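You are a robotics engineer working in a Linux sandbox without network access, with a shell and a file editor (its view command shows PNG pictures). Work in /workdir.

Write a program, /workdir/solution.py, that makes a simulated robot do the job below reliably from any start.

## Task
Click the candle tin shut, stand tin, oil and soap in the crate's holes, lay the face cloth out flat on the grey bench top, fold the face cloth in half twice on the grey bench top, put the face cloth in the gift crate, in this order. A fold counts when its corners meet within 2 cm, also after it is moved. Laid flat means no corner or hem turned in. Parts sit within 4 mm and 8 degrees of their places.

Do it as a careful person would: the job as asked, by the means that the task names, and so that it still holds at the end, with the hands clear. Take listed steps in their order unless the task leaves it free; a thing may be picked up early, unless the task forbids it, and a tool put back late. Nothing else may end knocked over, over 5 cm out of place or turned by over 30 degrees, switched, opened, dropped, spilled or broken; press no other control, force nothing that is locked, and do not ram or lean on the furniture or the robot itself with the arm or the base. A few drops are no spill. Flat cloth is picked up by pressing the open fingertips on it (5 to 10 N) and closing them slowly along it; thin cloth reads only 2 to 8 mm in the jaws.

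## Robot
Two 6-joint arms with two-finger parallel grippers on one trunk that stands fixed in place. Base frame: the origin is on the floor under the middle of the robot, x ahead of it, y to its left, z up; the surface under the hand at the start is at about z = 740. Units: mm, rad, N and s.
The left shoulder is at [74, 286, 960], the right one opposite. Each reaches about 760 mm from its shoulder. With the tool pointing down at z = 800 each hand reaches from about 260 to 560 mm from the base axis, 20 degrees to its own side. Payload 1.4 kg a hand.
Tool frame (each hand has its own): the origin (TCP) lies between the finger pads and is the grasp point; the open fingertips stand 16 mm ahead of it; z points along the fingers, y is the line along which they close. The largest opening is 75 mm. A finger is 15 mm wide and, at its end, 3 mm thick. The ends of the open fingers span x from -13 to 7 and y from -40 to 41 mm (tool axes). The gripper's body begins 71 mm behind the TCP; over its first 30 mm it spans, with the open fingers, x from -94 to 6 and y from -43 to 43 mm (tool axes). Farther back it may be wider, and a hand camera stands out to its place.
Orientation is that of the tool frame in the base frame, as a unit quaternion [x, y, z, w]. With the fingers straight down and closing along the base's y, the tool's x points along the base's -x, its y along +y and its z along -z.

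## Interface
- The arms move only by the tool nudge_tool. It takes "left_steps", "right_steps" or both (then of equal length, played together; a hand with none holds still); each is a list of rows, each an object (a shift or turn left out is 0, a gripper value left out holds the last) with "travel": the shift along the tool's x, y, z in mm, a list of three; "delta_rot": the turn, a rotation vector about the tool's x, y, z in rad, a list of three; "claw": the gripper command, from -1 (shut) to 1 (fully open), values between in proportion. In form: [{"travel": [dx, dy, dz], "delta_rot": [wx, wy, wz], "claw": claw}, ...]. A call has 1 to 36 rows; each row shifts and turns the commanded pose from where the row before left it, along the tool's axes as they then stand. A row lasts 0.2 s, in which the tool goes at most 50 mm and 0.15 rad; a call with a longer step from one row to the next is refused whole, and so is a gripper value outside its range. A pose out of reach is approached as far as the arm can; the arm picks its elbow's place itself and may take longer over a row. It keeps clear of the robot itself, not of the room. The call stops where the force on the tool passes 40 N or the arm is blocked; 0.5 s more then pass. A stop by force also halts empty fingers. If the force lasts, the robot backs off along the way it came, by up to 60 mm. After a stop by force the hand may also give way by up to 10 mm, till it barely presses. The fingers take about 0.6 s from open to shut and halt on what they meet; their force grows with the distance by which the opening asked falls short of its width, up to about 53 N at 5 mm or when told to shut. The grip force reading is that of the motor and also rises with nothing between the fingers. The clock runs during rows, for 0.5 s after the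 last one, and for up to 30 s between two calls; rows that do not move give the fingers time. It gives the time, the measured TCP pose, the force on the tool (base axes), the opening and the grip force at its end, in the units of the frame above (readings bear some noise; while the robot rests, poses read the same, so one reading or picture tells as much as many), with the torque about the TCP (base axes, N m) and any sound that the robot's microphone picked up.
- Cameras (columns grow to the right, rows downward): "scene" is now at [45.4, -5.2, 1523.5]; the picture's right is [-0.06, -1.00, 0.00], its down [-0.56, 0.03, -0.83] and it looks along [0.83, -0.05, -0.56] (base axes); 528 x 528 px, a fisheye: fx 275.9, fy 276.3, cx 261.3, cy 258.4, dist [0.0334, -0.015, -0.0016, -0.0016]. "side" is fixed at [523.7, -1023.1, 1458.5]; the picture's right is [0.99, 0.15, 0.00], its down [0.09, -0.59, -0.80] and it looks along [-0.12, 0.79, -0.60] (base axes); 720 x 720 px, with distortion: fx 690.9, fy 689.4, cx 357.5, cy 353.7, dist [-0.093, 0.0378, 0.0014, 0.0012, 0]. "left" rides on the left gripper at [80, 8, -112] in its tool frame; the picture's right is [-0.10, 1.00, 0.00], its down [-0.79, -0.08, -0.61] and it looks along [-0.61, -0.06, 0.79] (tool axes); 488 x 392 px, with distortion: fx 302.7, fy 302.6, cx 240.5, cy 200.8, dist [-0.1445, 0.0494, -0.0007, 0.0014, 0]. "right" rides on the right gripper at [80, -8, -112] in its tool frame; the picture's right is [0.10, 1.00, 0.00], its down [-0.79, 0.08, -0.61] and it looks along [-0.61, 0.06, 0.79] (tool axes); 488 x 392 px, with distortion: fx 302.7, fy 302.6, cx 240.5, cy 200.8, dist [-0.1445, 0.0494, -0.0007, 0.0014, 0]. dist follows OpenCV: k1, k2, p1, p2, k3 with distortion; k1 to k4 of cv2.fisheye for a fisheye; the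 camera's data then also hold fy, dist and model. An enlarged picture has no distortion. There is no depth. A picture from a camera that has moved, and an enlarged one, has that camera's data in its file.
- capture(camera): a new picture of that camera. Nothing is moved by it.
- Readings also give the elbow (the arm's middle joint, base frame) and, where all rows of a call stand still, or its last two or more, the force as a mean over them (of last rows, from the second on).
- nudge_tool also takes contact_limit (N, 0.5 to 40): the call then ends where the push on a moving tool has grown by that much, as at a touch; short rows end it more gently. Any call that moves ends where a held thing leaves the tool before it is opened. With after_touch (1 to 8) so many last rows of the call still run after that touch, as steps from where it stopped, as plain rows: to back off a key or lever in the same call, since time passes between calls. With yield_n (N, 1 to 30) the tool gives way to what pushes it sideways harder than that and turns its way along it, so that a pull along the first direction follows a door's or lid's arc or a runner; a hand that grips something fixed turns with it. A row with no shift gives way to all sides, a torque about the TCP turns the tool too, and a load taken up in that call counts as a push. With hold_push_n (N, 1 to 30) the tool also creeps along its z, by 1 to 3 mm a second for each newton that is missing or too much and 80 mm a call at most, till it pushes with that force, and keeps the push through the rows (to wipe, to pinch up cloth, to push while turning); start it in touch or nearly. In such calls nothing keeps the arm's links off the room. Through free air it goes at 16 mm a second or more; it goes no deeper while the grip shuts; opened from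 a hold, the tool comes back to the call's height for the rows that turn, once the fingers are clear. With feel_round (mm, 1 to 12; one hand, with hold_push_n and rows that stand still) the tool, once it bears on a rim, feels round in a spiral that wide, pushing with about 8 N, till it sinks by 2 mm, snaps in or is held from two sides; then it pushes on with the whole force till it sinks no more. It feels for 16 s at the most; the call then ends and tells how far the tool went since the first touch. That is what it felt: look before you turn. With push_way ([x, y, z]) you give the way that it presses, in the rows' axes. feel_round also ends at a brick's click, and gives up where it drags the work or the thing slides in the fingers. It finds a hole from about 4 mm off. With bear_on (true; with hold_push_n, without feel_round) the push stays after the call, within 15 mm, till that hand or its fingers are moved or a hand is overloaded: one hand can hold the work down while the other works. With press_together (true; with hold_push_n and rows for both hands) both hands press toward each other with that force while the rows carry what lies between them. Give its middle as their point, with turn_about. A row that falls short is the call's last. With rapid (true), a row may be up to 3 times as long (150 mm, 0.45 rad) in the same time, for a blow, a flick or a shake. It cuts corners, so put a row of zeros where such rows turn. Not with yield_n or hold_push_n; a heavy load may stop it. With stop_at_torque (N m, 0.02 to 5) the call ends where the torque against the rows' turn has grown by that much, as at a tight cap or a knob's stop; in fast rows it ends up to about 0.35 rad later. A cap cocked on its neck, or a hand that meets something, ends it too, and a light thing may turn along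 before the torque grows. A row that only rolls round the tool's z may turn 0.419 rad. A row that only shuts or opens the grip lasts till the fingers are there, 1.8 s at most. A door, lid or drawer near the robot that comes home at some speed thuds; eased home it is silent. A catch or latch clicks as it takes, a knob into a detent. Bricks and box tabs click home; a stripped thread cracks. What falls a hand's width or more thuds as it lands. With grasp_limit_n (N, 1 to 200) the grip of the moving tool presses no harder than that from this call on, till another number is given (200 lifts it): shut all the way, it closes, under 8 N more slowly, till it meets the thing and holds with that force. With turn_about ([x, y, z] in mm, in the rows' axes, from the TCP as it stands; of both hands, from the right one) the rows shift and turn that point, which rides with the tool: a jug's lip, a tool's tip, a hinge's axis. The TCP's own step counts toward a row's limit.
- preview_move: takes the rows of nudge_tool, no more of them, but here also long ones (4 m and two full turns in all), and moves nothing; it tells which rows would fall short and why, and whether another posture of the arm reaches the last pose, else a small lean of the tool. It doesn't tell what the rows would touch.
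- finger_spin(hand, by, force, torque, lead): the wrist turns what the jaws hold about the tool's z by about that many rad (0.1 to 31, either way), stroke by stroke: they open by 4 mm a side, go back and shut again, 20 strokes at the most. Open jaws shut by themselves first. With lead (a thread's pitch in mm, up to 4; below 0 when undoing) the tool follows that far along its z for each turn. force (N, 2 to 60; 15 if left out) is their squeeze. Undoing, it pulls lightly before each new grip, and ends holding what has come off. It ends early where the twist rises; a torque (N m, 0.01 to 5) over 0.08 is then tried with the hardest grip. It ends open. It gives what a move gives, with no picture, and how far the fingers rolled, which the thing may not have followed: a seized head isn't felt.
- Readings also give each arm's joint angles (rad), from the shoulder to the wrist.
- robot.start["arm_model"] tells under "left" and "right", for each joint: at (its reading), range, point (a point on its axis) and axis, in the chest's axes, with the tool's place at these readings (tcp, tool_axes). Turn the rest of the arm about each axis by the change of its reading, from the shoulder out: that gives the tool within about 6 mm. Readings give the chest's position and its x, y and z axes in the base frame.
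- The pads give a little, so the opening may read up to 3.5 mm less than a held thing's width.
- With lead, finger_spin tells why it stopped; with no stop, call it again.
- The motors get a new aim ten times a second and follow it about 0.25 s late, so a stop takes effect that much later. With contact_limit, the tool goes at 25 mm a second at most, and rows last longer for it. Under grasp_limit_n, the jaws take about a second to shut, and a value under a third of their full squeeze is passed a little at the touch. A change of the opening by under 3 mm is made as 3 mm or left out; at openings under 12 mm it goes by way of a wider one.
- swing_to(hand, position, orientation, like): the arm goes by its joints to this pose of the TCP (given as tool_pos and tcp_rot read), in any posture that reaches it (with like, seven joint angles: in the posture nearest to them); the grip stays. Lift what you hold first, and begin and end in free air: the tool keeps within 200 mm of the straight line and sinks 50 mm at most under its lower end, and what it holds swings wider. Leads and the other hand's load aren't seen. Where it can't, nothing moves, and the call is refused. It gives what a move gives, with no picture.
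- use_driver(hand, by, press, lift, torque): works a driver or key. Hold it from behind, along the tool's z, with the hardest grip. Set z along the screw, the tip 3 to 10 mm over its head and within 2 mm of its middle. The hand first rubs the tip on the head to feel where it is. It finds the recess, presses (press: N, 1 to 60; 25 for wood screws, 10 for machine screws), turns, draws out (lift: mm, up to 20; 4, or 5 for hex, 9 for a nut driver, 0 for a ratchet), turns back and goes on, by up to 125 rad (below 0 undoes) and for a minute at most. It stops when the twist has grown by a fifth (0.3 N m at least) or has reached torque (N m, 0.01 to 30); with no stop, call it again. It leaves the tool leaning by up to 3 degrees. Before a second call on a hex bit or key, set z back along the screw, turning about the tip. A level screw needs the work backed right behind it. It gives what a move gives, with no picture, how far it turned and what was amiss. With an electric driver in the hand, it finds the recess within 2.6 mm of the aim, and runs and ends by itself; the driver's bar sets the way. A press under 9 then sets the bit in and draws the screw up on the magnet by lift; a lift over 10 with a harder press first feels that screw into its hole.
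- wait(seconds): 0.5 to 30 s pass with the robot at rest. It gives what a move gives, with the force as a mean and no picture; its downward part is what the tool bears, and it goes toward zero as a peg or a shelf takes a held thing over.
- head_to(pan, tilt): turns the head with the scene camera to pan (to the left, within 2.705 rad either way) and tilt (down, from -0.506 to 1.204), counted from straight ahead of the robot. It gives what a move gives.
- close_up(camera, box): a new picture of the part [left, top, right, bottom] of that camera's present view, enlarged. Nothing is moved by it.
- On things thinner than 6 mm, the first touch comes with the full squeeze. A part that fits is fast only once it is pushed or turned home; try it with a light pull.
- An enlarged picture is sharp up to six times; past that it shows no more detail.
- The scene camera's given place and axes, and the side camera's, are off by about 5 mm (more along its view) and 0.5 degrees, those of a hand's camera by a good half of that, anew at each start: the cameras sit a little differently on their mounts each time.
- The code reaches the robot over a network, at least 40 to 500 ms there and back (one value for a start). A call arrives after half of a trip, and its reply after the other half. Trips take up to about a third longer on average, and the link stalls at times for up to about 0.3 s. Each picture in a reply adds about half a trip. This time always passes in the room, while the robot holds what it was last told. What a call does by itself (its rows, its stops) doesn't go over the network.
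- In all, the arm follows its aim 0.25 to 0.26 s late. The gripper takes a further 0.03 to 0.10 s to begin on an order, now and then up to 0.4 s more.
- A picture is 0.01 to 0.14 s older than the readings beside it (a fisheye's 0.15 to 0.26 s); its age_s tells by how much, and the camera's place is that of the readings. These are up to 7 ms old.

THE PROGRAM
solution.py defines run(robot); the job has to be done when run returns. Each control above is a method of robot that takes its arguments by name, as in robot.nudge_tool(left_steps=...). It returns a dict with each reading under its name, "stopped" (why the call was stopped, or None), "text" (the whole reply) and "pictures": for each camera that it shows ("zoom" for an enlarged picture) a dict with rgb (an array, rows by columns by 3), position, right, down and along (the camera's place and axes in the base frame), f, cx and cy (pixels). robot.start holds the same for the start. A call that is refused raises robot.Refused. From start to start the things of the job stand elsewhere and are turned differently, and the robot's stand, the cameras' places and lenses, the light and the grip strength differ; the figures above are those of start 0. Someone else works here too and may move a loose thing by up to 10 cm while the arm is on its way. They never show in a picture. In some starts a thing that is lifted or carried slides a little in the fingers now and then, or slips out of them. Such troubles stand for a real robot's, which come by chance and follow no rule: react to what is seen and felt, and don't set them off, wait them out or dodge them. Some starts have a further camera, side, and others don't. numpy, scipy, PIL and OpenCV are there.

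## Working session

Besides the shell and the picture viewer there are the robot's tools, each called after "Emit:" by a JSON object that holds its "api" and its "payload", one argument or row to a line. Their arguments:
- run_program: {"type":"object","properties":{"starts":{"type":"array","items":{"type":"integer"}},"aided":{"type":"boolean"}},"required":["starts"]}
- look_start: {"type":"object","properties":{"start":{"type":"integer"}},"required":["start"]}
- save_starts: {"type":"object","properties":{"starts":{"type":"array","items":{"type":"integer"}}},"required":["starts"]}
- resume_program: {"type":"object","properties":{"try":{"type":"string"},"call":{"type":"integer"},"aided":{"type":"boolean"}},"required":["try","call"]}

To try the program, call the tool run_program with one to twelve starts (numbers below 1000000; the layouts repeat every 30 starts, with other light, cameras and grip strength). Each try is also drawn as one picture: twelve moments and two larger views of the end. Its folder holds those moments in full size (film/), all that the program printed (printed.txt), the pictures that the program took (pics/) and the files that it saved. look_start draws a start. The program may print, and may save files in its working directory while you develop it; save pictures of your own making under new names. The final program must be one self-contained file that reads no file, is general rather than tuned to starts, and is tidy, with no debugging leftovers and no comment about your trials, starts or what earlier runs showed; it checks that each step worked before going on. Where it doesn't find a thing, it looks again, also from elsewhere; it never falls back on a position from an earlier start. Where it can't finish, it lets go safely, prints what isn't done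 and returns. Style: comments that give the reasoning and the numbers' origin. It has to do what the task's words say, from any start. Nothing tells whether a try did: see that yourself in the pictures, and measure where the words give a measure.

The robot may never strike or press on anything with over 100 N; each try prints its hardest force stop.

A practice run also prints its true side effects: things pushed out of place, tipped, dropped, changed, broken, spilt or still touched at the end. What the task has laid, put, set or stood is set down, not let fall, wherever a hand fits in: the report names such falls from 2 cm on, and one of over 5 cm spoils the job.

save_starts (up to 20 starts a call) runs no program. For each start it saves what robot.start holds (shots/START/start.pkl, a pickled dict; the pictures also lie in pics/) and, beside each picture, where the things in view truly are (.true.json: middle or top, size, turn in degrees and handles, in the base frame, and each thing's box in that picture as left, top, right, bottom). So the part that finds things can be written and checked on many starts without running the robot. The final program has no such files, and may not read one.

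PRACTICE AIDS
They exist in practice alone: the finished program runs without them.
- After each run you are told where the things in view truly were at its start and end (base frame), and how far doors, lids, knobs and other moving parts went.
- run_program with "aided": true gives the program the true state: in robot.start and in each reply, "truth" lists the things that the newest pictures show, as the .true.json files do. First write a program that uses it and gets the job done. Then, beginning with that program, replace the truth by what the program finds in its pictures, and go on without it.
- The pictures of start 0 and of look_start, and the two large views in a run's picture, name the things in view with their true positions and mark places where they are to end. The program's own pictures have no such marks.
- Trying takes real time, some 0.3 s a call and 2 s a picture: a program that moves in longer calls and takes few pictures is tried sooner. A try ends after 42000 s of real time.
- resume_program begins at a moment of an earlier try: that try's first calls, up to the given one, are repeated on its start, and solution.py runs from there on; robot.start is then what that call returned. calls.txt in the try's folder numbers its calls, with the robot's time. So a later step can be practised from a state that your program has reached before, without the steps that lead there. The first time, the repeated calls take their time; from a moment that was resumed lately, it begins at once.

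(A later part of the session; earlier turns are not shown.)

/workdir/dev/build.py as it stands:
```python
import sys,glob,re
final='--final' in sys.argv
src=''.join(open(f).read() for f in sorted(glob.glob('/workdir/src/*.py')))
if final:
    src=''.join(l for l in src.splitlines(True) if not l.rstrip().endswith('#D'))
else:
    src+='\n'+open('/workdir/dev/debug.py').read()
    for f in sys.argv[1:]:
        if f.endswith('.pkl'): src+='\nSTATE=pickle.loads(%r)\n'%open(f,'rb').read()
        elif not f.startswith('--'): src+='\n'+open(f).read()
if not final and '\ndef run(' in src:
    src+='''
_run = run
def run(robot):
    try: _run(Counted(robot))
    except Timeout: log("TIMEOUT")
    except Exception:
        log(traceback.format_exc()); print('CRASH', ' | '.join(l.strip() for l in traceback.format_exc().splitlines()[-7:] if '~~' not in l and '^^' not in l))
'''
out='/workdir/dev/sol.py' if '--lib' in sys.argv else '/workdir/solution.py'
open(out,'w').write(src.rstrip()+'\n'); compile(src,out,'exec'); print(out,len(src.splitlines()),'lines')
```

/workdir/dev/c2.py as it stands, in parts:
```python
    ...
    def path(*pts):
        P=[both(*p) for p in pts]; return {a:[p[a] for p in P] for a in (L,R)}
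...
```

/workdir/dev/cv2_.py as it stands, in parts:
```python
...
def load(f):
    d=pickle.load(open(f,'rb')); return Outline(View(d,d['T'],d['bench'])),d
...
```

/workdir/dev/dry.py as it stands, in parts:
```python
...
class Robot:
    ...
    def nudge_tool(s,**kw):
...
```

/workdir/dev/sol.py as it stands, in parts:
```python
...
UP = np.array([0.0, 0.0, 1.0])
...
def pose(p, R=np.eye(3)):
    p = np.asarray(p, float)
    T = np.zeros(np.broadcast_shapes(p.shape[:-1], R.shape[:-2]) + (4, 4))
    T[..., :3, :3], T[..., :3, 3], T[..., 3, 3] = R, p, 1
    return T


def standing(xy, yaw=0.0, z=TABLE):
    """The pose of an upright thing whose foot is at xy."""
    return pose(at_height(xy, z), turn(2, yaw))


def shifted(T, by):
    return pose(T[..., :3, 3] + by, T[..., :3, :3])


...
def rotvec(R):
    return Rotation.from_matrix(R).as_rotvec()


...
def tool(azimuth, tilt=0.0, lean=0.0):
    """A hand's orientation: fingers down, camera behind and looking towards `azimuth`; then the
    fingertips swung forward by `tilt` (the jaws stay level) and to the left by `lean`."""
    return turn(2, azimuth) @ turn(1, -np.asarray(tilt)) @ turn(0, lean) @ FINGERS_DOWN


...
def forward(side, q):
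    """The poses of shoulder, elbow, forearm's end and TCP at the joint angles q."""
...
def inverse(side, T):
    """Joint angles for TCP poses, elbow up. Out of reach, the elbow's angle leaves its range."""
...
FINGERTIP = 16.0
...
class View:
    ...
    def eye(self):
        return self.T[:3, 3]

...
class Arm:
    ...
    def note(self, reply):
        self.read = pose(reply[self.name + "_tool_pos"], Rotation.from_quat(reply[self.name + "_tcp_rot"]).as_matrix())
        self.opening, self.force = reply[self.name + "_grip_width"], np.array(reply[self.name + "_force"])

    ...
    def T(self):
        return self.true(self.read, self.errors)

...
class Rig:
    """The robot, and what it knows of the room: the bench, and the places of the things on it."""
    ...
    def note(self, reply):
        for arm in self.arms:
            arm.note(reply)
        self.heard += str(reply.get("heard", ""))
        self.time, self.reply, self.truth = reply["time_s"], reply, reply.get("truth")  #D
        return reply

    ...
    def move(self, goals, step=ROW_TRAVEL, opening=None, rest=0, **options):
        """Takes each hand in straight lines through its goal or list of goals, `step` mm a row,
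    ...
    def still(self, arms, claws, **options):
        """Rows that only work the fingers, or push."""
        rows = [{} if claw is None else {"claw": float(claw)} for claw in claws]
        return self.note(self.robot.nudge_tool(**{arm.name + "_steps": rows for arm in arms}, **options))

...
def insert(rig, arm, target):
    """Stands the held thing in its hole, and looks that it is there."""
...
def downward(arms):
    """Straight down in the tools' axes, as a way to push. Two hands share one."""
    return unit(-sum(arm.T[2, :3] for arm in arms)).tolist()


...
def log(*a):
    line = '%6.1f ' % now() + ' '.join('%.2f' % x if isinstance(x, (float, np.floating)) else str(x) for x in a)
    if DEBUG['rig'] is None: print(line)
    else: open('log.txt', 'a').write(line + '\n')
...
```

```bash
cd /workdir && cat src/52_crate.py; cat dev/f2.py; cat dev/mock.py | head -40
```

```text
# ------------------------------------------------------- sliding the crate
# Where the crate's holes or bay are out of reach, or it stands where the cloth is to be folded, a
# hand pinches its wall and slides it over the bench. At the end it is slid back.
WALL_OPENING = 19.0

Drag = namedtuple("Drag", "arm grip path blocking cost")


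def wall_grips():
    """TCP poses in the crate's frame with the jaws across a wall and the fingertips above the block."""
    x, y = CRATE.X - CRATE.WALL / 2, CRATE.Y - CRATE.WALL / 2
    spots = [((along * x, side * y), 0.0) for side in (1, -1) for along in (-0.8, -0.4, 0, 0.35, 0.78)]
    spots += [((side * x, along * y), np.pi / 2) for side in (1, -1) for along in (-0.72, -0.35, 0, 0.35, 0.72)]
    grips = [(at_height(xy, CRATE.BLOCK_TOP + 3), tool(line + way, tilt))
             for xy, line in spots for way in (0, np.pi) for tilt in (0, 0.3, 0.55, 0.75, 0.9)]
    return np.array([pose(tips - FINGERTIP * R[:, 2] + 6 * abs(R[2, 0]) * UP, R) for tips, R in grips])


def swept(path):
    return [solid(T, (-CRATE.X, CRATE.X), (-CRATE.Y, CRATE.Y), (-10, 100)) for T in path]


def overhang(rig, crates):
    """How far the crate, at each of these poses, stands out beyond the bench's edges."""
    return (abs(apply(inv(rig.bench) @ crates, CRATE.hulls[0][:4])[..., :2]) - BENCH).max((-1, -2))


def cloth_points(rig):
    return np.array([at_height((x, y) + turn(2, yaw)[:2, :2] @ p, TABLE + 10) for x, y, yaw, a, b, *_ in rig.cloth
                     for p in along_loop(rectangle(a, b, 0)[:, :2], 25)[0]]).reshape(-1, 3)


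def plan_drag(rig, goals, costs):
    """The cheapest straight slide of the crate to one of the goals, or None. Loose things that it
    would meet cost extra, as they have to be moved first; cloth on the bench must not be met."""
    crate, grips = rig.places[CRATE], wall_grips()
    loose = [thing for thing in rig.places if thing is not CRATE and not is_seated(rig, thing)]
    cloth = cloth_points(rig)
    cloth = cloth[:0] if len(cloth) and distance(cloth.mean(0), swept([crate])) < 0 else cloth
    costs = costs + norm((goals - crate)[:, :3, 3]) / 500 + abs(wrap(yaw_of(goals) - yaw_of(crate))) / 2
    costs = np.where(overhang(rig, goals) < max(overhang(rig, crate), -12) + 2, costs, np.inf)
    # A grip near the line through the crate's middle has the least twist to bear.
    tilts = np.arcsin(norm(grips[:, :2, 2]))
    choices = {}
    for arm in rig.arms:
        within = np.nonzero(np.minimum(arm.slack(crate @ grips), arm.slack(backed(crate @ grips, 25, 30))) > 0.04)[0]
        room = rig.room(arm, crate @ grips[within], WALL_OPENING, rig.other(arm).rest,
                        rig.things() + rig.cloth + [rig.wall()]) if len(within) else np.zeros(0)
        choices[arm] = within[room > 1.5]
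    best = Drag(None, None, None, None, np.inf)
    for goal, cost in sorted(zip(goals, costs), key=lambda pair: pair[1])[:400]:
        if cost >= best.cost:
            break
        path = np.concatenate([crate[None], between(crate, goal, int(rows_needed(crate, goal, 30)) + 2)])

        def met(points, radius):
            return distance(points, swept(path[1:])) < np.minimum(distance(points, swept(path[:1])) - 2, radius + 25)

        blocking = [thing for thing in loose if met(apply(rig.places[thing], thing.middle), 1.3 * thing.radius)]
        for arm, ks in choices.items() if not met(cloth, 0).any() else ():
            lever = abs(cross2(grips[ks, :2, 3], unit((inv(crate) @ goal)[:2, 3])))
            slack = arm.slack(path[:, None] @ grips[ks]).min(0)
            total = cost + 0.8 * len(blocking) + 0.5 * tilts[ks] + lever / 300 + np.where(slack > 0.04, 0, np.inf)
            solids = rig.things(but=[thing for thing in rig.places if thing not in loose or thing in blocking])
            for k in np.argsort(total)[:4]:
                if total[k] < best.cost and rig.room(arm, path @ grips[ks[k]], WALL_OPENING, rig.other(arm).rest,
                                                     solids + [rig.wall()]).min() > 8:
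                    best = Drag(arm, grips[ks[k]], path, blocking, total[k])
    return best if best.arm else None


def nearby_crates(rig):
    """Poses that the crate might be slid to."""
    rng, crate, n = np.random.default_rng(4), rig.places[CRATE], 8000
    size = rng.uniform(0.15, 1, n)
    return pose(crate[:3, 3] + at_height(rng.normal(0, 190, (n, 2)) * size[:, None], 0),
                turn(2, yaw_of(crate) + rng.uniform(-1.3, 1.3, n) * size))


def slide_crate(rig, goals, costs):
    """Slides the crate to the best of the goals; if a loose thing is in the way, moves that instead."""
    drag = plan_drag(rig, goals, costs)
    if drag is None:
        raise NoWay("the crate cannot be slid to a better place")
    if drag.blocking:
        return move_thing(rig, drag.blocking[0], rig.places[drag.blocking[0]][:3, 3], swept(drag.path))
    arm, crate = drag.arm, rig.places[CRATE]
    log("drag", arm.name, fmt(crate @ drag.grip), fmt(crate), "->", fmt(drag.path[-1]), drag.cost)  #D
    T = crate @ drag.grip
    rig.travel({arm: backed(T, 25, 30), rig.other(arm): rig.other(arm).rest}, WALL_OPENING)
    view = rig.hand_view(arm)
    if fit_edges(view, CRATE, crate, PLACED, rig.things(but=[CRATE]) + rig.cloth, None, 4).share < 0.35:
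        raise Trouble("the crate is not where it was")
    rig.crate_home = crate if rig.crate_home is None else rig.crate_home
    seated = [thing for thing in (TIN, OIL, SOAP) if is_seated(rig, thing)]
    try:
        rig.move({arm: backed(T, 8, 14)}, 20)
        if settle(rig, arm, T, contact_limit=8):
            raise Trouble("the fingers met something at the crate's wall")
        rig.still([arm], [-1, None], grasp_limit_n=200)
        log("wall", arm.opening, arm.force)  #D
        if not 1.5 < arm.opening < CRATE.WALL + 3:
            raise Trouble("the crate's wall is not in the fingers")
        hold = inv(crate) @ arm.T
        rig.move({arm: drag.path[1:] @ hold}, 16)
        rig.move({arm: drag.path[-1] @ hold}, 16)
        log("dragged", arm.opening, arm.force, fmt(arm.T @ inv(hold)))  #D
        rig.places[CRATE] = standing((arm.T @ inv(hold))[:2, 3], yaw_of(arm.T @ inv(hold)))
        rig.places.update({thing: seat_of(rig, thing) for thing in seated})
    finally:
        rig.still([arm], [claw_for(WALL_OPENING), None])
        rig.move({arm: [backed(arm.T, 8, 18), backed(arm.T, 25, 35)]}, 15)


def beyond_reach(crates, points, reach):
    """By how much points of the crate, at each of its poses, are farther than `reach` from both arms."""
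    spots = apply(crates, at_height(points, 0))[..., :2]
    return np.maximum(np.min([norm(spots - arm_base(side)[:2]) for side in (1, -1)], 0) - reach, 0).sum(-1)


def restore_crate(rig):
    """Slides the crate back, if it has been moved, to well within the 5 cm and 30 degrees allowed."""
    for _ in range(5):
        look_round(rig, [])
        home, crate = rig.crate_home, rig.places[CRATE]
        if home is None or norm((crate - home)[:3, 3]) < 25 and abs(wrap(yaw_of(crate) - yaw_of(home))) < 0.25:
            return
        goals = np.concatenate([between(crate, home, 30)[15:], nearby_crates(rig)])
        try:
            slide_crate(rig, goals, norm((goals - home)[:, :3, 3]) / 25 + 4 * abs(wrap(yaw_of(goals) - yaw_of(home))))
        except Trouble as trouble:
            log("trouble", trouble)  #D
            continue
    raise Trouble("the crate is not back in its place")
exec(open('/workdir/dev/mock.py').read())
import sys
def d(p): return '%s%2.0f/%.1f'%(p.arm.name[0],np.degrees(tool_angles(p.give[:3,:3])[1]),p.cost) if p else '   --  '
for s in eval(sys.argv[1]):
    rig,l=mock_rig(s,True); t=time.time()
    if len(rig.places)<5: print(s,'missing',[k.name for k in rig.places]); continue
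    out=[d(plan_transfer(rig,LID,[shifted(rig.places[OPEN_TIN],UP*40)]))]
    del rig.places[LID]; rig.places[TIN]=rig.places.pop(OPEN_TIN)
    for th in (TIN,OIL,SOAP):
        out.append(d(plan_transfer(rig,th,[seat_of(rig,th)]))+' ('+d(plan_move(rig,th,np.array([400,-150.])))+')'); rig.places[th]=seat_of(rig,th)
    print(s,' | '.join(out),'%.1f s'%(time.time()-t))
__name__='x'
exec(open('/workdir/dev/layouts.py').read())
def mock_rig(s,items=False):
    S=pickle.load(open(f'/workdir/shots/{s}/start.pkl','rb'))
    class R: start=S
    rig=Rig(R); DEBUG['rig']=None; l=layout(s); rig.bench=l['bench']
    rig.places={k:v for k,v in l.items() if isinstance(k,Thing) and (items or k is CRATE)}
    if not items:
        for th in (TIN,OIL,SOAP): rig.places[th]=l[CRATE]@pose([*HOLES[th.name],5])
    for a in rig.arms: a.read=a.rest
    return rig,l
```

```bash
cd /workdir && cat > dev/k1.py <<'E'
def run(robot):
    rig=Rig(robot); arm=rig.arms[0]; rig.bench=standing([573,-50],0.); data=[]
    def rec(tag,cmd):
        r=rig.reply; data.append(dict(tag=tag,cmd=cmd.copy(),read=arm.read.copy(),F=np.array(r['left_force']),M=np.array(r['left_torque']),q=r['left_joint angles'],stopped=r['stopped']))
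        log(tag,'d',(arm.read-cmd)[:3,3],np.degrees(rotvec(arm.read[:3,:3]@cmd[:3,:3].T)),'F',arm.force,np.array(r['left_torque'])*100,r['stopped'] and r['stopped'][:40])
    def raw(cmd,by,n=3,**o):
        v=cmd[:3,:3].T@np.array(by,float)/n
        rig.note(robot.nudge_tool(left_steps=[{'travel':v.tolist()}]*n+[{}]*3,**o)); return shifted(cmd,np.array(by,float))
    for r,tilt in ((350,0.),(560,.55),(650,.8)):
        R=tool(0.,tilt); T=pose(np.array([60+r,300,775.])-FINGERTIP*R[:,2],R)
        rig.move({arm:shifted(T,UP*40)},30,0.); rig.move({arm:T},15,rest=2); rig.move({arm:T},15,rest=2); cmd=arm.read.copy(); rec('free',cmd)
        for by in ((3,0,0),(-3,0,0),(0,3,0),(0,-3,0),(0,0,-3),(0,0,3)): cmd=raw(cmd,by); rec('air %s'%(by,),cmd)
        rig.move({arm:shifted(T,-UP*60)},3,contact_limit=4); cmd=arm.read.copy(); rec('touch',cmd)
        for by in ((0,0,0),(0,0,-5),(0,0,0),(-5,0,0),(-5,0,-5),(0,6,0),(0,-12,0),(0,6,0),(-5,0,-5),(5,0,0),(10,0,15),(0,0,10)): cmd=raw(cmd,by); rec('%s'%(by,),cmd)
        rig.move({arm:shifted(arm.T,-UP*30)},3,contact_limit=4); cmd=arm.read.copy(); rec('touch',cmd)
        rig.still([arm],[None]*8,hold_push_n=8,push_way=downward([arm])); rec('hold push',cmd)
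        cmd=raw(cmd,(0,0,0)); rec('zero',cmd); cmd=raw(cmd,(0,0,25)); rec('up 25',cmd)
        rig.move({arm:shifted(arm.T,UP*50)},20)
    pickle.dump(data,open('id.pkl','wb'))
E
python3 dev/build.py dev/k1.py
```

```text
/workdir/solution.py 2680 lines
```

Emit:
{"api": "run_program", "payload": {
  "starts": [0,30],
  "aided": true
}}

```text
start 0: the program ran to its end; ended at 176 s after 81 calls; force stops 0; side effects: none; picture: runs/031_start0/film.png
truly, at the start (base frame, mm): gift crate middle [620.0, -352.0, 760.0], turned 7.0 degrees; copper candle tin middle [496.0, -80.0, 765.0], turned -51.0 degrees; bath oil bottle middle [429.0, -222.0, 778.0], turned 119.0 degrees; soap cube middle [397.0, -542.0, 757.0], turned -177.0 degrees; copper tin lid middle [398.0, -325.0, 746.0], turned -107.0 degrees; face cloth middle [575.0, 29.0, 762.0], its own corners [[608.0, 85.0, 743.0], [513.0, 42.0, 743.0], [528.0, -123.0, 743.0], [637.0, 88.0, 743.0]], 32% lying open; grey bench top top [573.0, -50.0, 740.0], turned -90.0 degrees; gift crate top [583.0, -357.0, 745.0], turned 7.0 degrees
truly, at the end (base frame, mm): gift crate middle [620.0, -352.0, 760.0], turned 7.0 degrees; copper candle tin middle [496.0, -80.0, 765.0], turned -51.0 degrees; bath oil bottle middle [429.0, -222.0, 778.0], turned 119.0 degrees; soap cube middle [397.0, -542.0, 757.0], turned -177.0 degrees; copper tin lid middle [398.0, -325.0, 746.0], turned -107.0 degrees; face cloth middle [575.0, 29.0, 762.0], its own corners [[608.0, 85.0, 743.0], [513.0, 42.0, 743.0], [528.0, -123.0, 743.0], [637.0, 88.0, 743.0]], 32% lying open; grey bench top top [573.0, -50.0, 740.0], turned -90.0 degrees; gift crate top [583.0, -357.0, 745.0], turned 7.0 degrees

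start 30: the program ran to its end; ended at 156 s after 81 calls; force stops 0; side effects: none; picture: runs/031_start30/film.png
truly, at the start (base frame, mm): gift crate middle [620.0, -352.0, 760.0], turned 7.0 degrees; copper candle tin middle [496.0, -80.0, 765.0], turned -51.0 degrees; bath oil bottle middle [429.0, -222.0, 778.0], turned 119.0 degrees; soap cube middle [397.0, -542.0, 757.0], turned -177.0 degrees; copper tin lid middle [398.0, -325.0, 746.0], turned -107.0 degrees; face cloth middle [575.0, 29.0, 762.0], its own corners [[608.0, 85.0, 743.0], [513.0, 42.0, 743.0], [528.0, -123.0, 743.0], [637.0, 88.0, 743.0]], 32% lying open; grey bench top top [573.0, -50.0, 740.0], turned -90.0 degrees; gift crate top [583.0, -357.0, 745.0], turned 7.0 degrees
truly, at the end (base frame, mm): gift crate middle [620.0, -352.0, 760.0], turned 7.0 degrees; copper candle tin middle [496.0, -80.0, 765.0], turned -51.0 degrees; bath oil bottle middle [429.0, -222.0, 778.0], turned 119.0 degrees; soap cube middle [397.0, -542.0, 757.0], turned -177.0 degrees; copper tin lid middle [398.0, -325.0, 746.0], turned -107.0 degrees; face cloth middle [575.0, 29.0, 762.0], its own corners [[608.0, 85.0, 743.0], [513.0, 42.0, 743.0], [528.0, -123.0, 743.0], [637.0, 88.0, 743.0]], 32% lying open; grey bench top top [573.0, -50.0, 740.0], turned -90.0 degrees; gift crate top [583.0, -357.0, 745.0], turned 7.0 degrees
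```

```bash
cd /workdir; cut -c1-150 runs/031_start0/log.txt | grep -v "stop:"
```

```text
   6.4 free d [0. 0. 0.] [0. 0. 0.] F [0.3 0.3 0.5] [ 1.  2. -2.] None
   8.6 air (3, 0, 0) d [-0.1 -0.1  1.1] [-0.  -0.3  0. ] F [-0.7  0.1  0.2] [ 3. -3.  3.] None
  10.7 air (-3, 0, 0) d [-2.3  0.5 -0.4] [ 0.   0.2 -0. ] F [ 2.2 -1.  -1.3] [ 2.  5. -2.] None
  12.8 air (0, 3, 0) d [-0.8 -0.2  0.7] [0.  0.1 0.2] F [-0.1 -0.1 -2.1] [ 0. -5. -3.] None
  15.0 air (0, -3, 0) d [-2.6  0.6  0.8] [ 0.1  0.2 -0.1] F [ 0.1  0.6 -0.6] [2. 3. 0.] None
  17.2 air (0, 0, -3) d [-3.   0.1  2.1] [ 0.1  0.1 -0.1] F [ 0.6 -0.5  0.3] [ 0.  1. -1.] None
  19.3 air (0, 0, 3) d [0.1 0.1 1.1] [-0.  -0.3 -0.2] F [-1.3  0.4  0.8] [ 2. -1. -1.] None
  23.2 touch d [0. 0. 0.] [0. 0. 0.] F [ 0.3 -0.1  1.6] [ 3. -3. -3.] stopped in row 15 (left hand): the force
  25.3 (0, 0, 0) d [0. 0. 0.] [0. 0. 0.] F [-0.3  0.3  1.7] [ 1. -6.  1.] None
  27.6 (0, 0, -5) d [-0.3  0.5  4.2] [0.  0.1 0.1] F [ 2.2  0.6 12.3] [5. 3. 1.] None
  29.7 (0, 0, 0) d [-0.3  0.5  4.2] [0.  0.1 0.1] F [ 0.9  0.2 12.3] [2. 0. 3.] None
  31.9 (-5, 0, 0) d [ 4.1 -0.4  4. ] [-0.  -0.6  0. ] F [ 2.8  1.3 10.8] [-1. -1.  2.] None
  34.1 (-5, 0, -5) d [6.1 0.1 7.1] [ 0.1 -1.1  0. ] F [ 1.7  0.5 22.4] [ 1. -4. -2.] None
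  36.2 (0, 6, 0) d [ 5.8 -3.9  7.2] [-0.5 -1.3  0.3] F [ 3.1 -1.7 21.8] [ 5. -3. -1.] None
  38.5 (0, -12, 0) d [5.9 4.4 7.1] [ 1.3 -1.3 -0.5] F [ 2.8  1.8 21.9] [-2. -1. -2.] None
  40.7 (0, 6, 0) d [6.2 1.1 7.4] [ 0.5 -1.4  0. ] F [ 3.  -0.2 21.7] [ 1.  2. -4.] None
  42.9 (-5, 0, -5) d [ 9.2  0.5 10.2] [ 0.5 -1.8  0. ] F [ 2.6  0.9 28.4] [ 3. -2.  3.] None
  45.0 (5, 0, 0) d [4.5 0.6 9.7] [ 0.5 -0.7 -0.1] F [ 2.1 -0.6 29.3] [ 1. -7.  0.] None
  47.2 (10, 0, 15) d [0.4 0.3 0.4] [ 0.3 -0.3 -0.1] F [-1.8 -0.4  1.3] [ 4. -3. -3.] None
  49.4 (0, 0, 10) d [-1.3  0.7 -2.3] [ 0.3  0.1 -0. ] F [ 0.7 -0.5 -1.4] [ 3. -3.  0.] None
  51.6 touch d [0. 0. 0.] [0. 0. 0.] F [ 1.6 -0.1  1.3] [3. 2. 0.] stopped in row 6 (left hand): the force 
  54.1 hold push d [ 0.   0.2 -0.6] [0.1 0.1 0.1] F [-1.9 -0.4  9.8] [ 2.  3. -2.] None
  56.2 zero d [ 0.   0.2 -0.6] [0.1 0.1 0.2] F [-0.3 -0.2  9.4] [-3. -5. -6.] None
  58.3 up 25 d [-0.7 -0.1 -5.9] [ 0.1 -0.   0.3] F [-0.2 -1.3 -0.9] [-1. -3. -5.] None
  65.8 free d [0. 0. 0.] [0. 0. 0.] F [-0.8  0.1  1.6] [-1.  3.  0.] None
  68.0 air (3, 0, 0) d [ 2.2  0.1 -0.8] [-0.  -0.4  0. ] F [-2.7 -0.3  0.4] [ 0. -1. -3.] None
  70.1 air (-3, 0, 0) d [ 2.7  0.2 -2.7] [-0. -0. -0.] F [ 0.5 -0.5  0.8] [2. 0. 0.] None
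  72.2 air (0, 3, 0) d [ 2.8 -0.5 -2.6] [ 0.1 -0.   0.1] F [ 1.3 -0.9  0. ] [-2. -3.  0.] None
  74.5 air (0, -3, 0) d [ 1.   0.2 -3.7] [0.1 0.2 0. ] F [ 2.6 -0.7 -0.5] [-1.  0. -2.] None
  76.6 air (0, 0, -3) d [ 0.3  0.5 -2.1] [0.1 0.2 0. ] F [ 1.1 -0.5 -0.2] [-4.  3. -1.] None
  78.7 air (0, 0, 3) d [ 1.9  1.1 -3.6] [ 0.1 -0.   0. ] F [-0.5  0.2 -0.2] [-2. -2.  1.] None
  82.7 touch d [0. 0. 0.] [0. 0. 0.] F [ 0.7 -1.2  2.5] [-3. -2.  4.] stopped in row 16 (left hand): the force
  85.0 (0, 0, 0) d [0. 0. 0.] [0. 0. 0.] F [ 1.8 -0.6  1.7] [0. 5. 3.] None
  87.2 (0, 0, -5) d [ 0.  -0.8  3.5] [ 0.   0.1 -0.1] F [-8.1  0.   9.4] [-3. -3.  5.] None
  89.3 (0, 0, 0) d [ 0.  -0.8  3.5] [ 0.   0.1 -0.1] F [-8.   1.2  8.6] [ 2. -1.  3.] None
  91.4 (-5, 0, 0) d [ 4.5 -0.1  3.7] [ 0.  -0.8 -0.1] F [-0.9 -1.2  7. ] [ 1.  0. -1.] None
  93.5 (-5, 0, -5) d [9.2 0.5 7.9] [ 0.  -1.8  0. ] F [-4.   0.9  9.2] [ 2. -6.  0.] None
  95.6 (0, 6, 0) d [ 8.8 -3.4  7.5] [-0.5 -1.9 -0. ] F [-3.5 -1.5 10.8] [2. 1. 3.] None
  97.7 (0, -12, 0) d [9.1 3.  7.6] [ 1.1 -1.8 -0.1] F [-6.4  1.2  9.8] [ 0. -5. -3.] None
  99.8 (0, 6, 0) d [8.9 0.8 7.6] [ 0.7 -2.   0.3] F [-2.4  0.4 10.1] [-1.  0.  4.] None
 102.0 (-5, 0, -5) d [13.2  0.8 11.6] [ 0.6 -3.1  0.2] F [-3.  -1.2 12.8] [0. 1. 2.] None
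 104.1 (5, 0, 0) d [ 8.6  0.8 11.1] [ 0.7 -1.9  0.2] F [-10.6  -0.2  16.9] [ 3. -2. -2.] None
 106.3 (10, 0, 15) d [2.4 0.1 0.5] [ 0.6 -0.3  0.2] F [-3.2 -0.4  1.2] [3. 1. 3.] None
 108.5 (0, 0, 10) d [ 1.9  0.4 -2.3] [ 0.6 -0.5  0.2] F [ 1.6 -0.4 -1.6] [ 0. -3.  2.] None
 110.6 touch d [0. 0. 0.] [0. 0. 0.] F [ 2.3 -0.1  2.2] [2. 4. 1.] stopped in row 6 (left hand): the force 
 113.1 hold push d [ 0.  -0.1 -1.1] [0. 0. 0.] F [-4.1  0.1  9.7] [ 3.  5. -3.] None
 115.3 zero d [ 0.  -0.1 -1.1] [0. 0. 0.] F [-3.1 -0.1  8.8] [0. 3. 0.] None
 117.4 up 25 d [ 0.4  0.2 -8.8] [-0.  -0.1  0.1] F [ 0.1  0.6 -0.6] [ 3. -2.  3.] None
 124.1 free d [0. 0. 0.] [0. 0. 0.] F [ 1.2 -0.1  0. ] [ 1.  1. -3.] None
 126.3 air (3, 0, 0) d [1.9 0.3 2.2] [ 0.  -0.7  0. ] F [-3.2  0.4  0.3] [-1.  3.  3.] None
 128.4 air (-3, 0, 0) d [-0.2  0.8 -2.6] [-0.   0.2 -0. ] F [ 3.2 -0.2 -1.6] [ 1.  3. -1.] None
 130.5 air (0, 3, 0) d [-0.1  1.1 -3.1] [ 0.  -0.4  0. ] F [ 2.8  0.4 -0.4] [5. 1. 2.] None
 132.7 air (0, -3, 0) d [-1.1  1.1 -3.8] [-0.  -0.4 -0.3] F [ 1.1  0.2 -1.5] [-3.  4.  2.] None
 134.8 air (0, 0, -3) d [-0.4  1.1 -0.9] [-0.  -0.5 -0.3] F [ 0.8 -0.7  0.7] [-4.  6.  0.] None
 136.9 air (0, 0, 3) d [-0.7  0.5 -3.5] [-0.  -0.5 -0.3] F [ 0.3 -0.2  0.1] [ 0.  2. -2.] None
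 138.7 touch d [0. 0. 0.] [0. 0. 0.] F [-0.7 -0.3 -0.1] [ 2. -2.  0.] stopped in row 4 (left hand): the force 
 140.9 (0, 0, 0) d [ 1.5 -0.6  1.8] [-0.  -0.2 -0. ] F [-1.6  0.3  0.3] [ 0. -2. -1.] None
 143.1 (0, 0, -5) d [ 0.2 -0.4  1.1] [ 0.   0.3 -0. ] F [-0.6 -0.2  0.4] [-1.  4. -1.] None
 145.3 (0, 0, 0) d [ 0.2 -0.4  0.9] [ 0.   0.4 -0. ] F [-0.5 -0.5  1. ] [1. 2. 1.] None
 147.4 (-5, 0, 0) d [-1.2 -0.4 -4. ] [ 0.   0.7 -0. ] F [ 4.2  0.8 -0.7] [-2.  0.  0.] None
 149.6 (-5, 0, -5) d [-1.1 -0.5 -2.7] [ 0.   0.7 -0. ] F [ 2.8 -0.7 -0.7] [0. 1. 3.] None
 151.8 (0, 6, 0) d [-1.8 -0.8 -3.1] [-0.   0.6  0.4] F [ 2.6  0.8 -1.2] [ 2.  5. -1.] None
 154.0 (0, -12, 0) d [-1.5 -1.3 -2.7] [-0.1  0.6 -0.4] F [ 1.8  0.8 -0.8] [5. 0. 2.] None
 156.2 (0, 6, 0) d [-0.2 -1.3 -1.6] [-0.   0.4  0.1] F [-2.1  0.4  0.5] [ 2. -2. -1.] None
 158.3 (-5, 0, -5) d [-1.9 -1.  -3.6] [-0.   0.6  0.1] F [ 2.3 -0.2 -0.7] [-2.  3. -3.] None
 160.5 (5, 0, 0) d [ 2.  -2.4  2.6] [-0.1 -0.4 -0. ] F [-3.1  0.9  1.3] [ 2. -2.  0.] None
 162.6 (10, 0, 15) d [ 2.1 -2.2  1.9] [-0.  -0.3  0. ] F [-1.2  0.   0.1] [-3.  0.  2.] None
 164.7 (0, 0, 10) d [ 1.1 -1.4 -2.5] [-0. -0. -0.] F [ 1.9 -0.4 -0.4] [-2. -3. -2.] None
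 167.2 touch d [0. 0. 0.] [0. 0. 0.] F [ 2.3  0.5 -1. ] [-4.  4.  2.] stopped in row 8 (left hand): the force 
 169.7 hold push d [  0.5   0.2 -23.3] [-0.  -0.2  0. ] F [0.  0.  0.9] [ 1.  4. -2.] None
 171.9 zero d [  0.4   0.2 -23.5] [0. 0. 0.] F [-0.1 -0.5  1.9] [0. 5. 1.] None
 174.0 up 25 d [  0.3   0.7 -27.6] [ 0.1 -0.3  0.2] F [ 0.7  0.2 -0.8] [-1. -4.  3.] None
```

```bash
cd /workdir && python3 dev/build.py --lib >/dev/null; cat > dev/k2.py <<'E'
import sys,pickle; sys.path.insert(0,'/workdir/dev')
from sol import *
np.set_printoptions(precision=3,suppress=True)
for s in (0,30):
    D=pickle.load(open(f'/workdir/runs/031_start{s}/id.pkl','rb')); X=[];Y=[];free=[]
    for d in D:
        if d['tag'] in('hold push','zero','up 25','touch','free'): continue
        q=inverse(1,d['read']); qc=inverse(1,d['cmd']); T0=forward(1,q)[-1]
        J=np.array([np.r_[(forward(1,q+1e-4*e)[-1]-T0)[:3,3]/1000,rotvec(forward(1,q+1e-4*e)[-1][:3,:3]@T0[:3,:3].T)]/1e-4 for e in np.eye(6)])
        X.append(q-qc);Y.append(J@np.r_[d['F'],d['M']]); free.append(d['tag'].startswith('air'))
    X=np.array(X);Y=np.array(Y);free=np.array(free)
    k=(X*Y).sum(0)/(X*X).sum(0)
    print(s,'k',k,'res',(Y-k*X).std(0),'free dq',X[free].std(0),'free tau',Y[free].std(0),'max',abs(X).max(0))
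E
python3 dev/k2.py; cut -c1-130 runs/031_start30/log.txt | grep -v "stop:" | sed -n 24,70p
```

```text
0 k [ 27.345 281.13   72.411   6.379   6.687   4.43 ] res [0.355 1.874 1.552 0.406 0.121 0.038] free dq [0.001 0.009 0.013 0.011 0.002 0.002] free tau [0.248 0.352 0.445 0.332 0.092 0.027] max [0.006 0.025 0.026 0.035 0.022 0.012]
30 k [ 29.821 308.832  40.257   9.36    5.995   4.41 ] res [0.368 1.196 1.617 0.417 0.116 0.038] free dq [0.002 0.003 0.006 0.007 0.002 0.003] free tau [0.205 0.268 0.436 0.373 0.067 0.031] max [0.006 0.031 0.02  0.043 0.024 0.012]
  52.1 up 25 d [-1.   0.9 -6.7] [-0.1  0.1  0.2] F [-0.6 -0.6 -1.6] [ 1. -2.  1.] None
  58.5 free d [0. 0. 0.] [0. 0. 0.] F [-1.4  0.1  1. ] [-2. -4.  2.] None
  60.4 air (3, 0, 0) d [ 1.3 -0.5  1.1] [ 0.  -0.1  0. ] F [-3.3 -0.4  1.2] [-3.  0.  0.] None
  62.3 air (-3, 0, 0) d [-2.8 -0.1 -2.6] [ 0.   0.6 -0. ] F [ 2.6  0.2 -1.1] [0. 2. 2.] None
  64.3 air (0, 3, 0) d [-2.2 -1.7 -2.6] [0.1 0.6 0.1] F [ 0.4  0.2 -0.8] [-4.  0.  2.] None
  66.2 air (0, -3, 0) d [-1.2 -0.8 -0.8] [ 0.1  0.5 -0.1] F [ 2.1  0.5 -1.6] [ 0.  2. -4.] None
  68.1 air (0, 0, -3) d [-1.1 -1.3  0.2] [ 0.1  0.5 -0.2] F [-2.3  0.1 -0.2] [ 0.  2. -2.] None
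  70.0 air (0, 0, 3) d [-1.6 -1.7 -2.7] [ 0.1  0.5 -0.2] F [ 1.7 -0.5  0. ] [-2.  1. -2.] None
  73.8 touch d [0. 0. 0.] [0. 0. 0.] F [ 0.4 -0.4  1.9] [-1.  2.  1.] stopped in row 16 (left hand): the force
  75.8 (0, 0, 0) d [ 0.2  1.1 -0.1] [-0.   0.   0.1] F [0.2 0.4 0.8] [-1. -2.  3.] None
  77.7 (0, 0, -5) d [0.1 0.5 4.1] [0.  0.1 0. ] F [-6.1 -1.1  6.8] [-4.  0. -1.] None
  79.6 (0, 0, 0) d [0.1 0.5 4.1] [0.  0.2 0. ] F [-4.4 -0.6  5.3] [-2. -3.  1.] None
  81.5 (-5, 0, 0) d [ 4.6 -0.1  4. ] [-0.  -0.8 -0. ] F [0.  0.1 5.4] [ 1.  4. -1.] None
  83.4 (-5, 0, -5) d [8.9 0.6 8. ] [-0.  -2.3 -0. ] F [0.9 0.  7.3] [-4. -1.  0.] None
  85.4 (0, 6, 0) d [ 8.9 -3.   8. ] [-0.8 -2.3  0. ] F [-1.  -2.4  5.9] [ 3. -2.  3.] None
  87.3 (0, -12, 0) d [8.7 4.  8.2] [ 0.7 -2.4  0.2] F [-0.8  1.5  5.7] [ 3. -1. -2.] None
  89.3 (0, 6, 0) d [9.1 1.2 7.8] [ 0.6 -2.4  0.4] F [-2.5  0.2  5.7] [ 0.  0. -1.] None
  91.3 (-5, 0, -5) d [13.3  1.5 11.8] [ 0.4 -3.3  0.3] F [-1.5 -0.6 10.6] [ 0. -4.  2.] None
  93.2 (5, 0, 0) d [ 8.6  1.7 11.4] [ 0.3 -2.3  0.3] F [-7.7 -0.9 13.4] [ 3. -6.  3.] None
  95.1 (10, 0, 15) d [1.  1.8 2.2] [ 0.3 -0.6  0.5] F [-2.2 -0.3  1. ] [-1. -2.  0.] None
  97.0 (0, 0, 10) d [ 1.1  1.1 -1.6] [ 0.4 -0.2  0.3] F [ 0.6 -1.5 -0.6] [-3. -4. -2.] None
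  99.0 touch d [0. 0. 0.] [0. 0. 0.] F [ 0.1 -0.4  3. ] [2. 2. 2.] stopped in row 6 (left hand): the force 
 101.3 hold push d [-0.4  0.1 -1.4] [-0.1  0.1 -0. ] F [-6.4  0.5  9.4] [ 1. -1.  1.] None
 103.2 zero d [-0.4  0.1 -1.4] [-0.1  0.1 -0. ] F [-5.7  0.5  8.6] [-1. -4. -1.] None
 105.1 up 25 d [ 0.1 -1.  -7.7] [-0.1 -0.1 -0.1] F [-0.3  0.3 -1.2] [-2. -3.  1.] None
 110.8 free d [0. 0. 0.] [0. 0. 0.] F [1.  0.2 0.5] [1. 2. 2.] None
 112.8 air (3, 0, 0) d [0.1 0.3 1.1] [-0.  -0.4 -0. ] F [-3.6  0.3  0.6] [0. 4. 3.] None
 114.7 air (-3, 0, 0) d [-0.3  0.6 -2.4] [0.1 0.1 0.2] F [ 2.1 -0.4 -0.9] [0. 3. 2.] None
 116.6 air (0, 3, 0) d [-0.3 -0.5 -2.1] [-0.  -0.   0.1] F [ 0.1  0.4 -0.3] [-3. -2. -1.] None
 118.5 air (0, -3, 0) d [-1.7  0.3 -3.4] [0.  0.3 0. ] F [ 2.6 -0.4 -1. ] [4. 3. 1.] None
 120.5 air (0, 0, -3) d [-1.8 -0.1 -1.2] [ 0.   0.1 -0. ] F [ 1.6 -0.6  0.2] [ 1.  2. -2.] None
 122.4 air (0, 0, 3) d [ 0.6  1.4 -1.4] [-0.  -0.3 -0. ] F [-0.4  0.4  0.2] [2. 1. 4.] None
 124.0 touch d [0. 0. 0.] [0. 0. 0.] F [-0.5 -0.6 -0.4] [ 1.  2. -1.] stopped in row 5 (left hand): the force 
 126.0 (0, 0, 0) d [0. 0. 0.] [0. 0. 0.] F [ 0.8 -0.8 -0.1] [-3. -2.  3.] None
 127.9 (0, 0, -5) d [ 0.4 -0.8  1.6] [ 0.   0.3 -0.1] F [-2.8  0.9  1. ] [-1.  4.  0.] None
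 129.8 (0, 0, 0) d [ 0.5 -0.8  1.6] [ 0.   0.3 -0.1] F [-1.8  0.2  0.2] [2. 0. 2.] None
 131.8 (-5, 0, 0) d [-0.7 -1.1 -3.1] [ 0.   0.5 -0.1] F [ 3.6 -0.6 -0.9] [-5.  3.  1.] None
 133.7 (-5, 0, -5) d [-0.9 -1.1 -3.2] [ 0.   0.5 -0.1] F [ 3.4 -0.1 -1.2] [-1.  4.  5.] None
 135.6 (0, 6, 0) d [-1.3 -1.7 -2.6] [0.1 0.4 0.2] F [ 2.7  0.9 -0.3] [1. 1. 5.] None
 137.5 (0, -12, 0) d [ 0.6 -1.6 -0.7] [ 0.   0.1 -0.6] F [-0.4 -0.7 -1.3] [1. 0. 0.] None
 139.5 (0, 6, 0) d [ 0.  -1.8 -0.1] [ 0.   0.2 -0.1] F [-0.6 -0.9  0.4] [-2.  1. -4.] None
 141.4 (-5, 0, -5) d [-1.7 -1.7 -1.8] [ 0.   0.5 -0.1] F [ 2.6  0.2 -1.1] [-1.  3.  0.] None
 143.3 (5, 0, 0) d [ 2.4 -0.9  3.8] [-0.1 -0.2 -0.2] F [-3.  -0.1  0.3] [ 1. -5.  1.] None
 145.2 (10, 0, 15) d [ 0.6 -0.9  2.3] [-0.1  0.  -0.2] F [-2.1 -0.8  0.2] [1. 0. 3.] None
 147.1 (0, 0, 10) d [ 1.4 -1.6 -0.2] [-0.   0.2 -0.3] F [ 3.   0.4 -0.3] [ 1. -1.  0.] None
 148.5 touch d [0. 0. 0.] [0. 0. 0.] F [ 1.4  0.2 -0.6] [-4.  1.  1.] stopped in row 3 (left hand): the force 
 150.8 hold push d [  1.6  -0.6 -22.5] [ 0.  -0.2 -0.1] F [0.7 0.  0.1] [-2.  6. -1.] None
```

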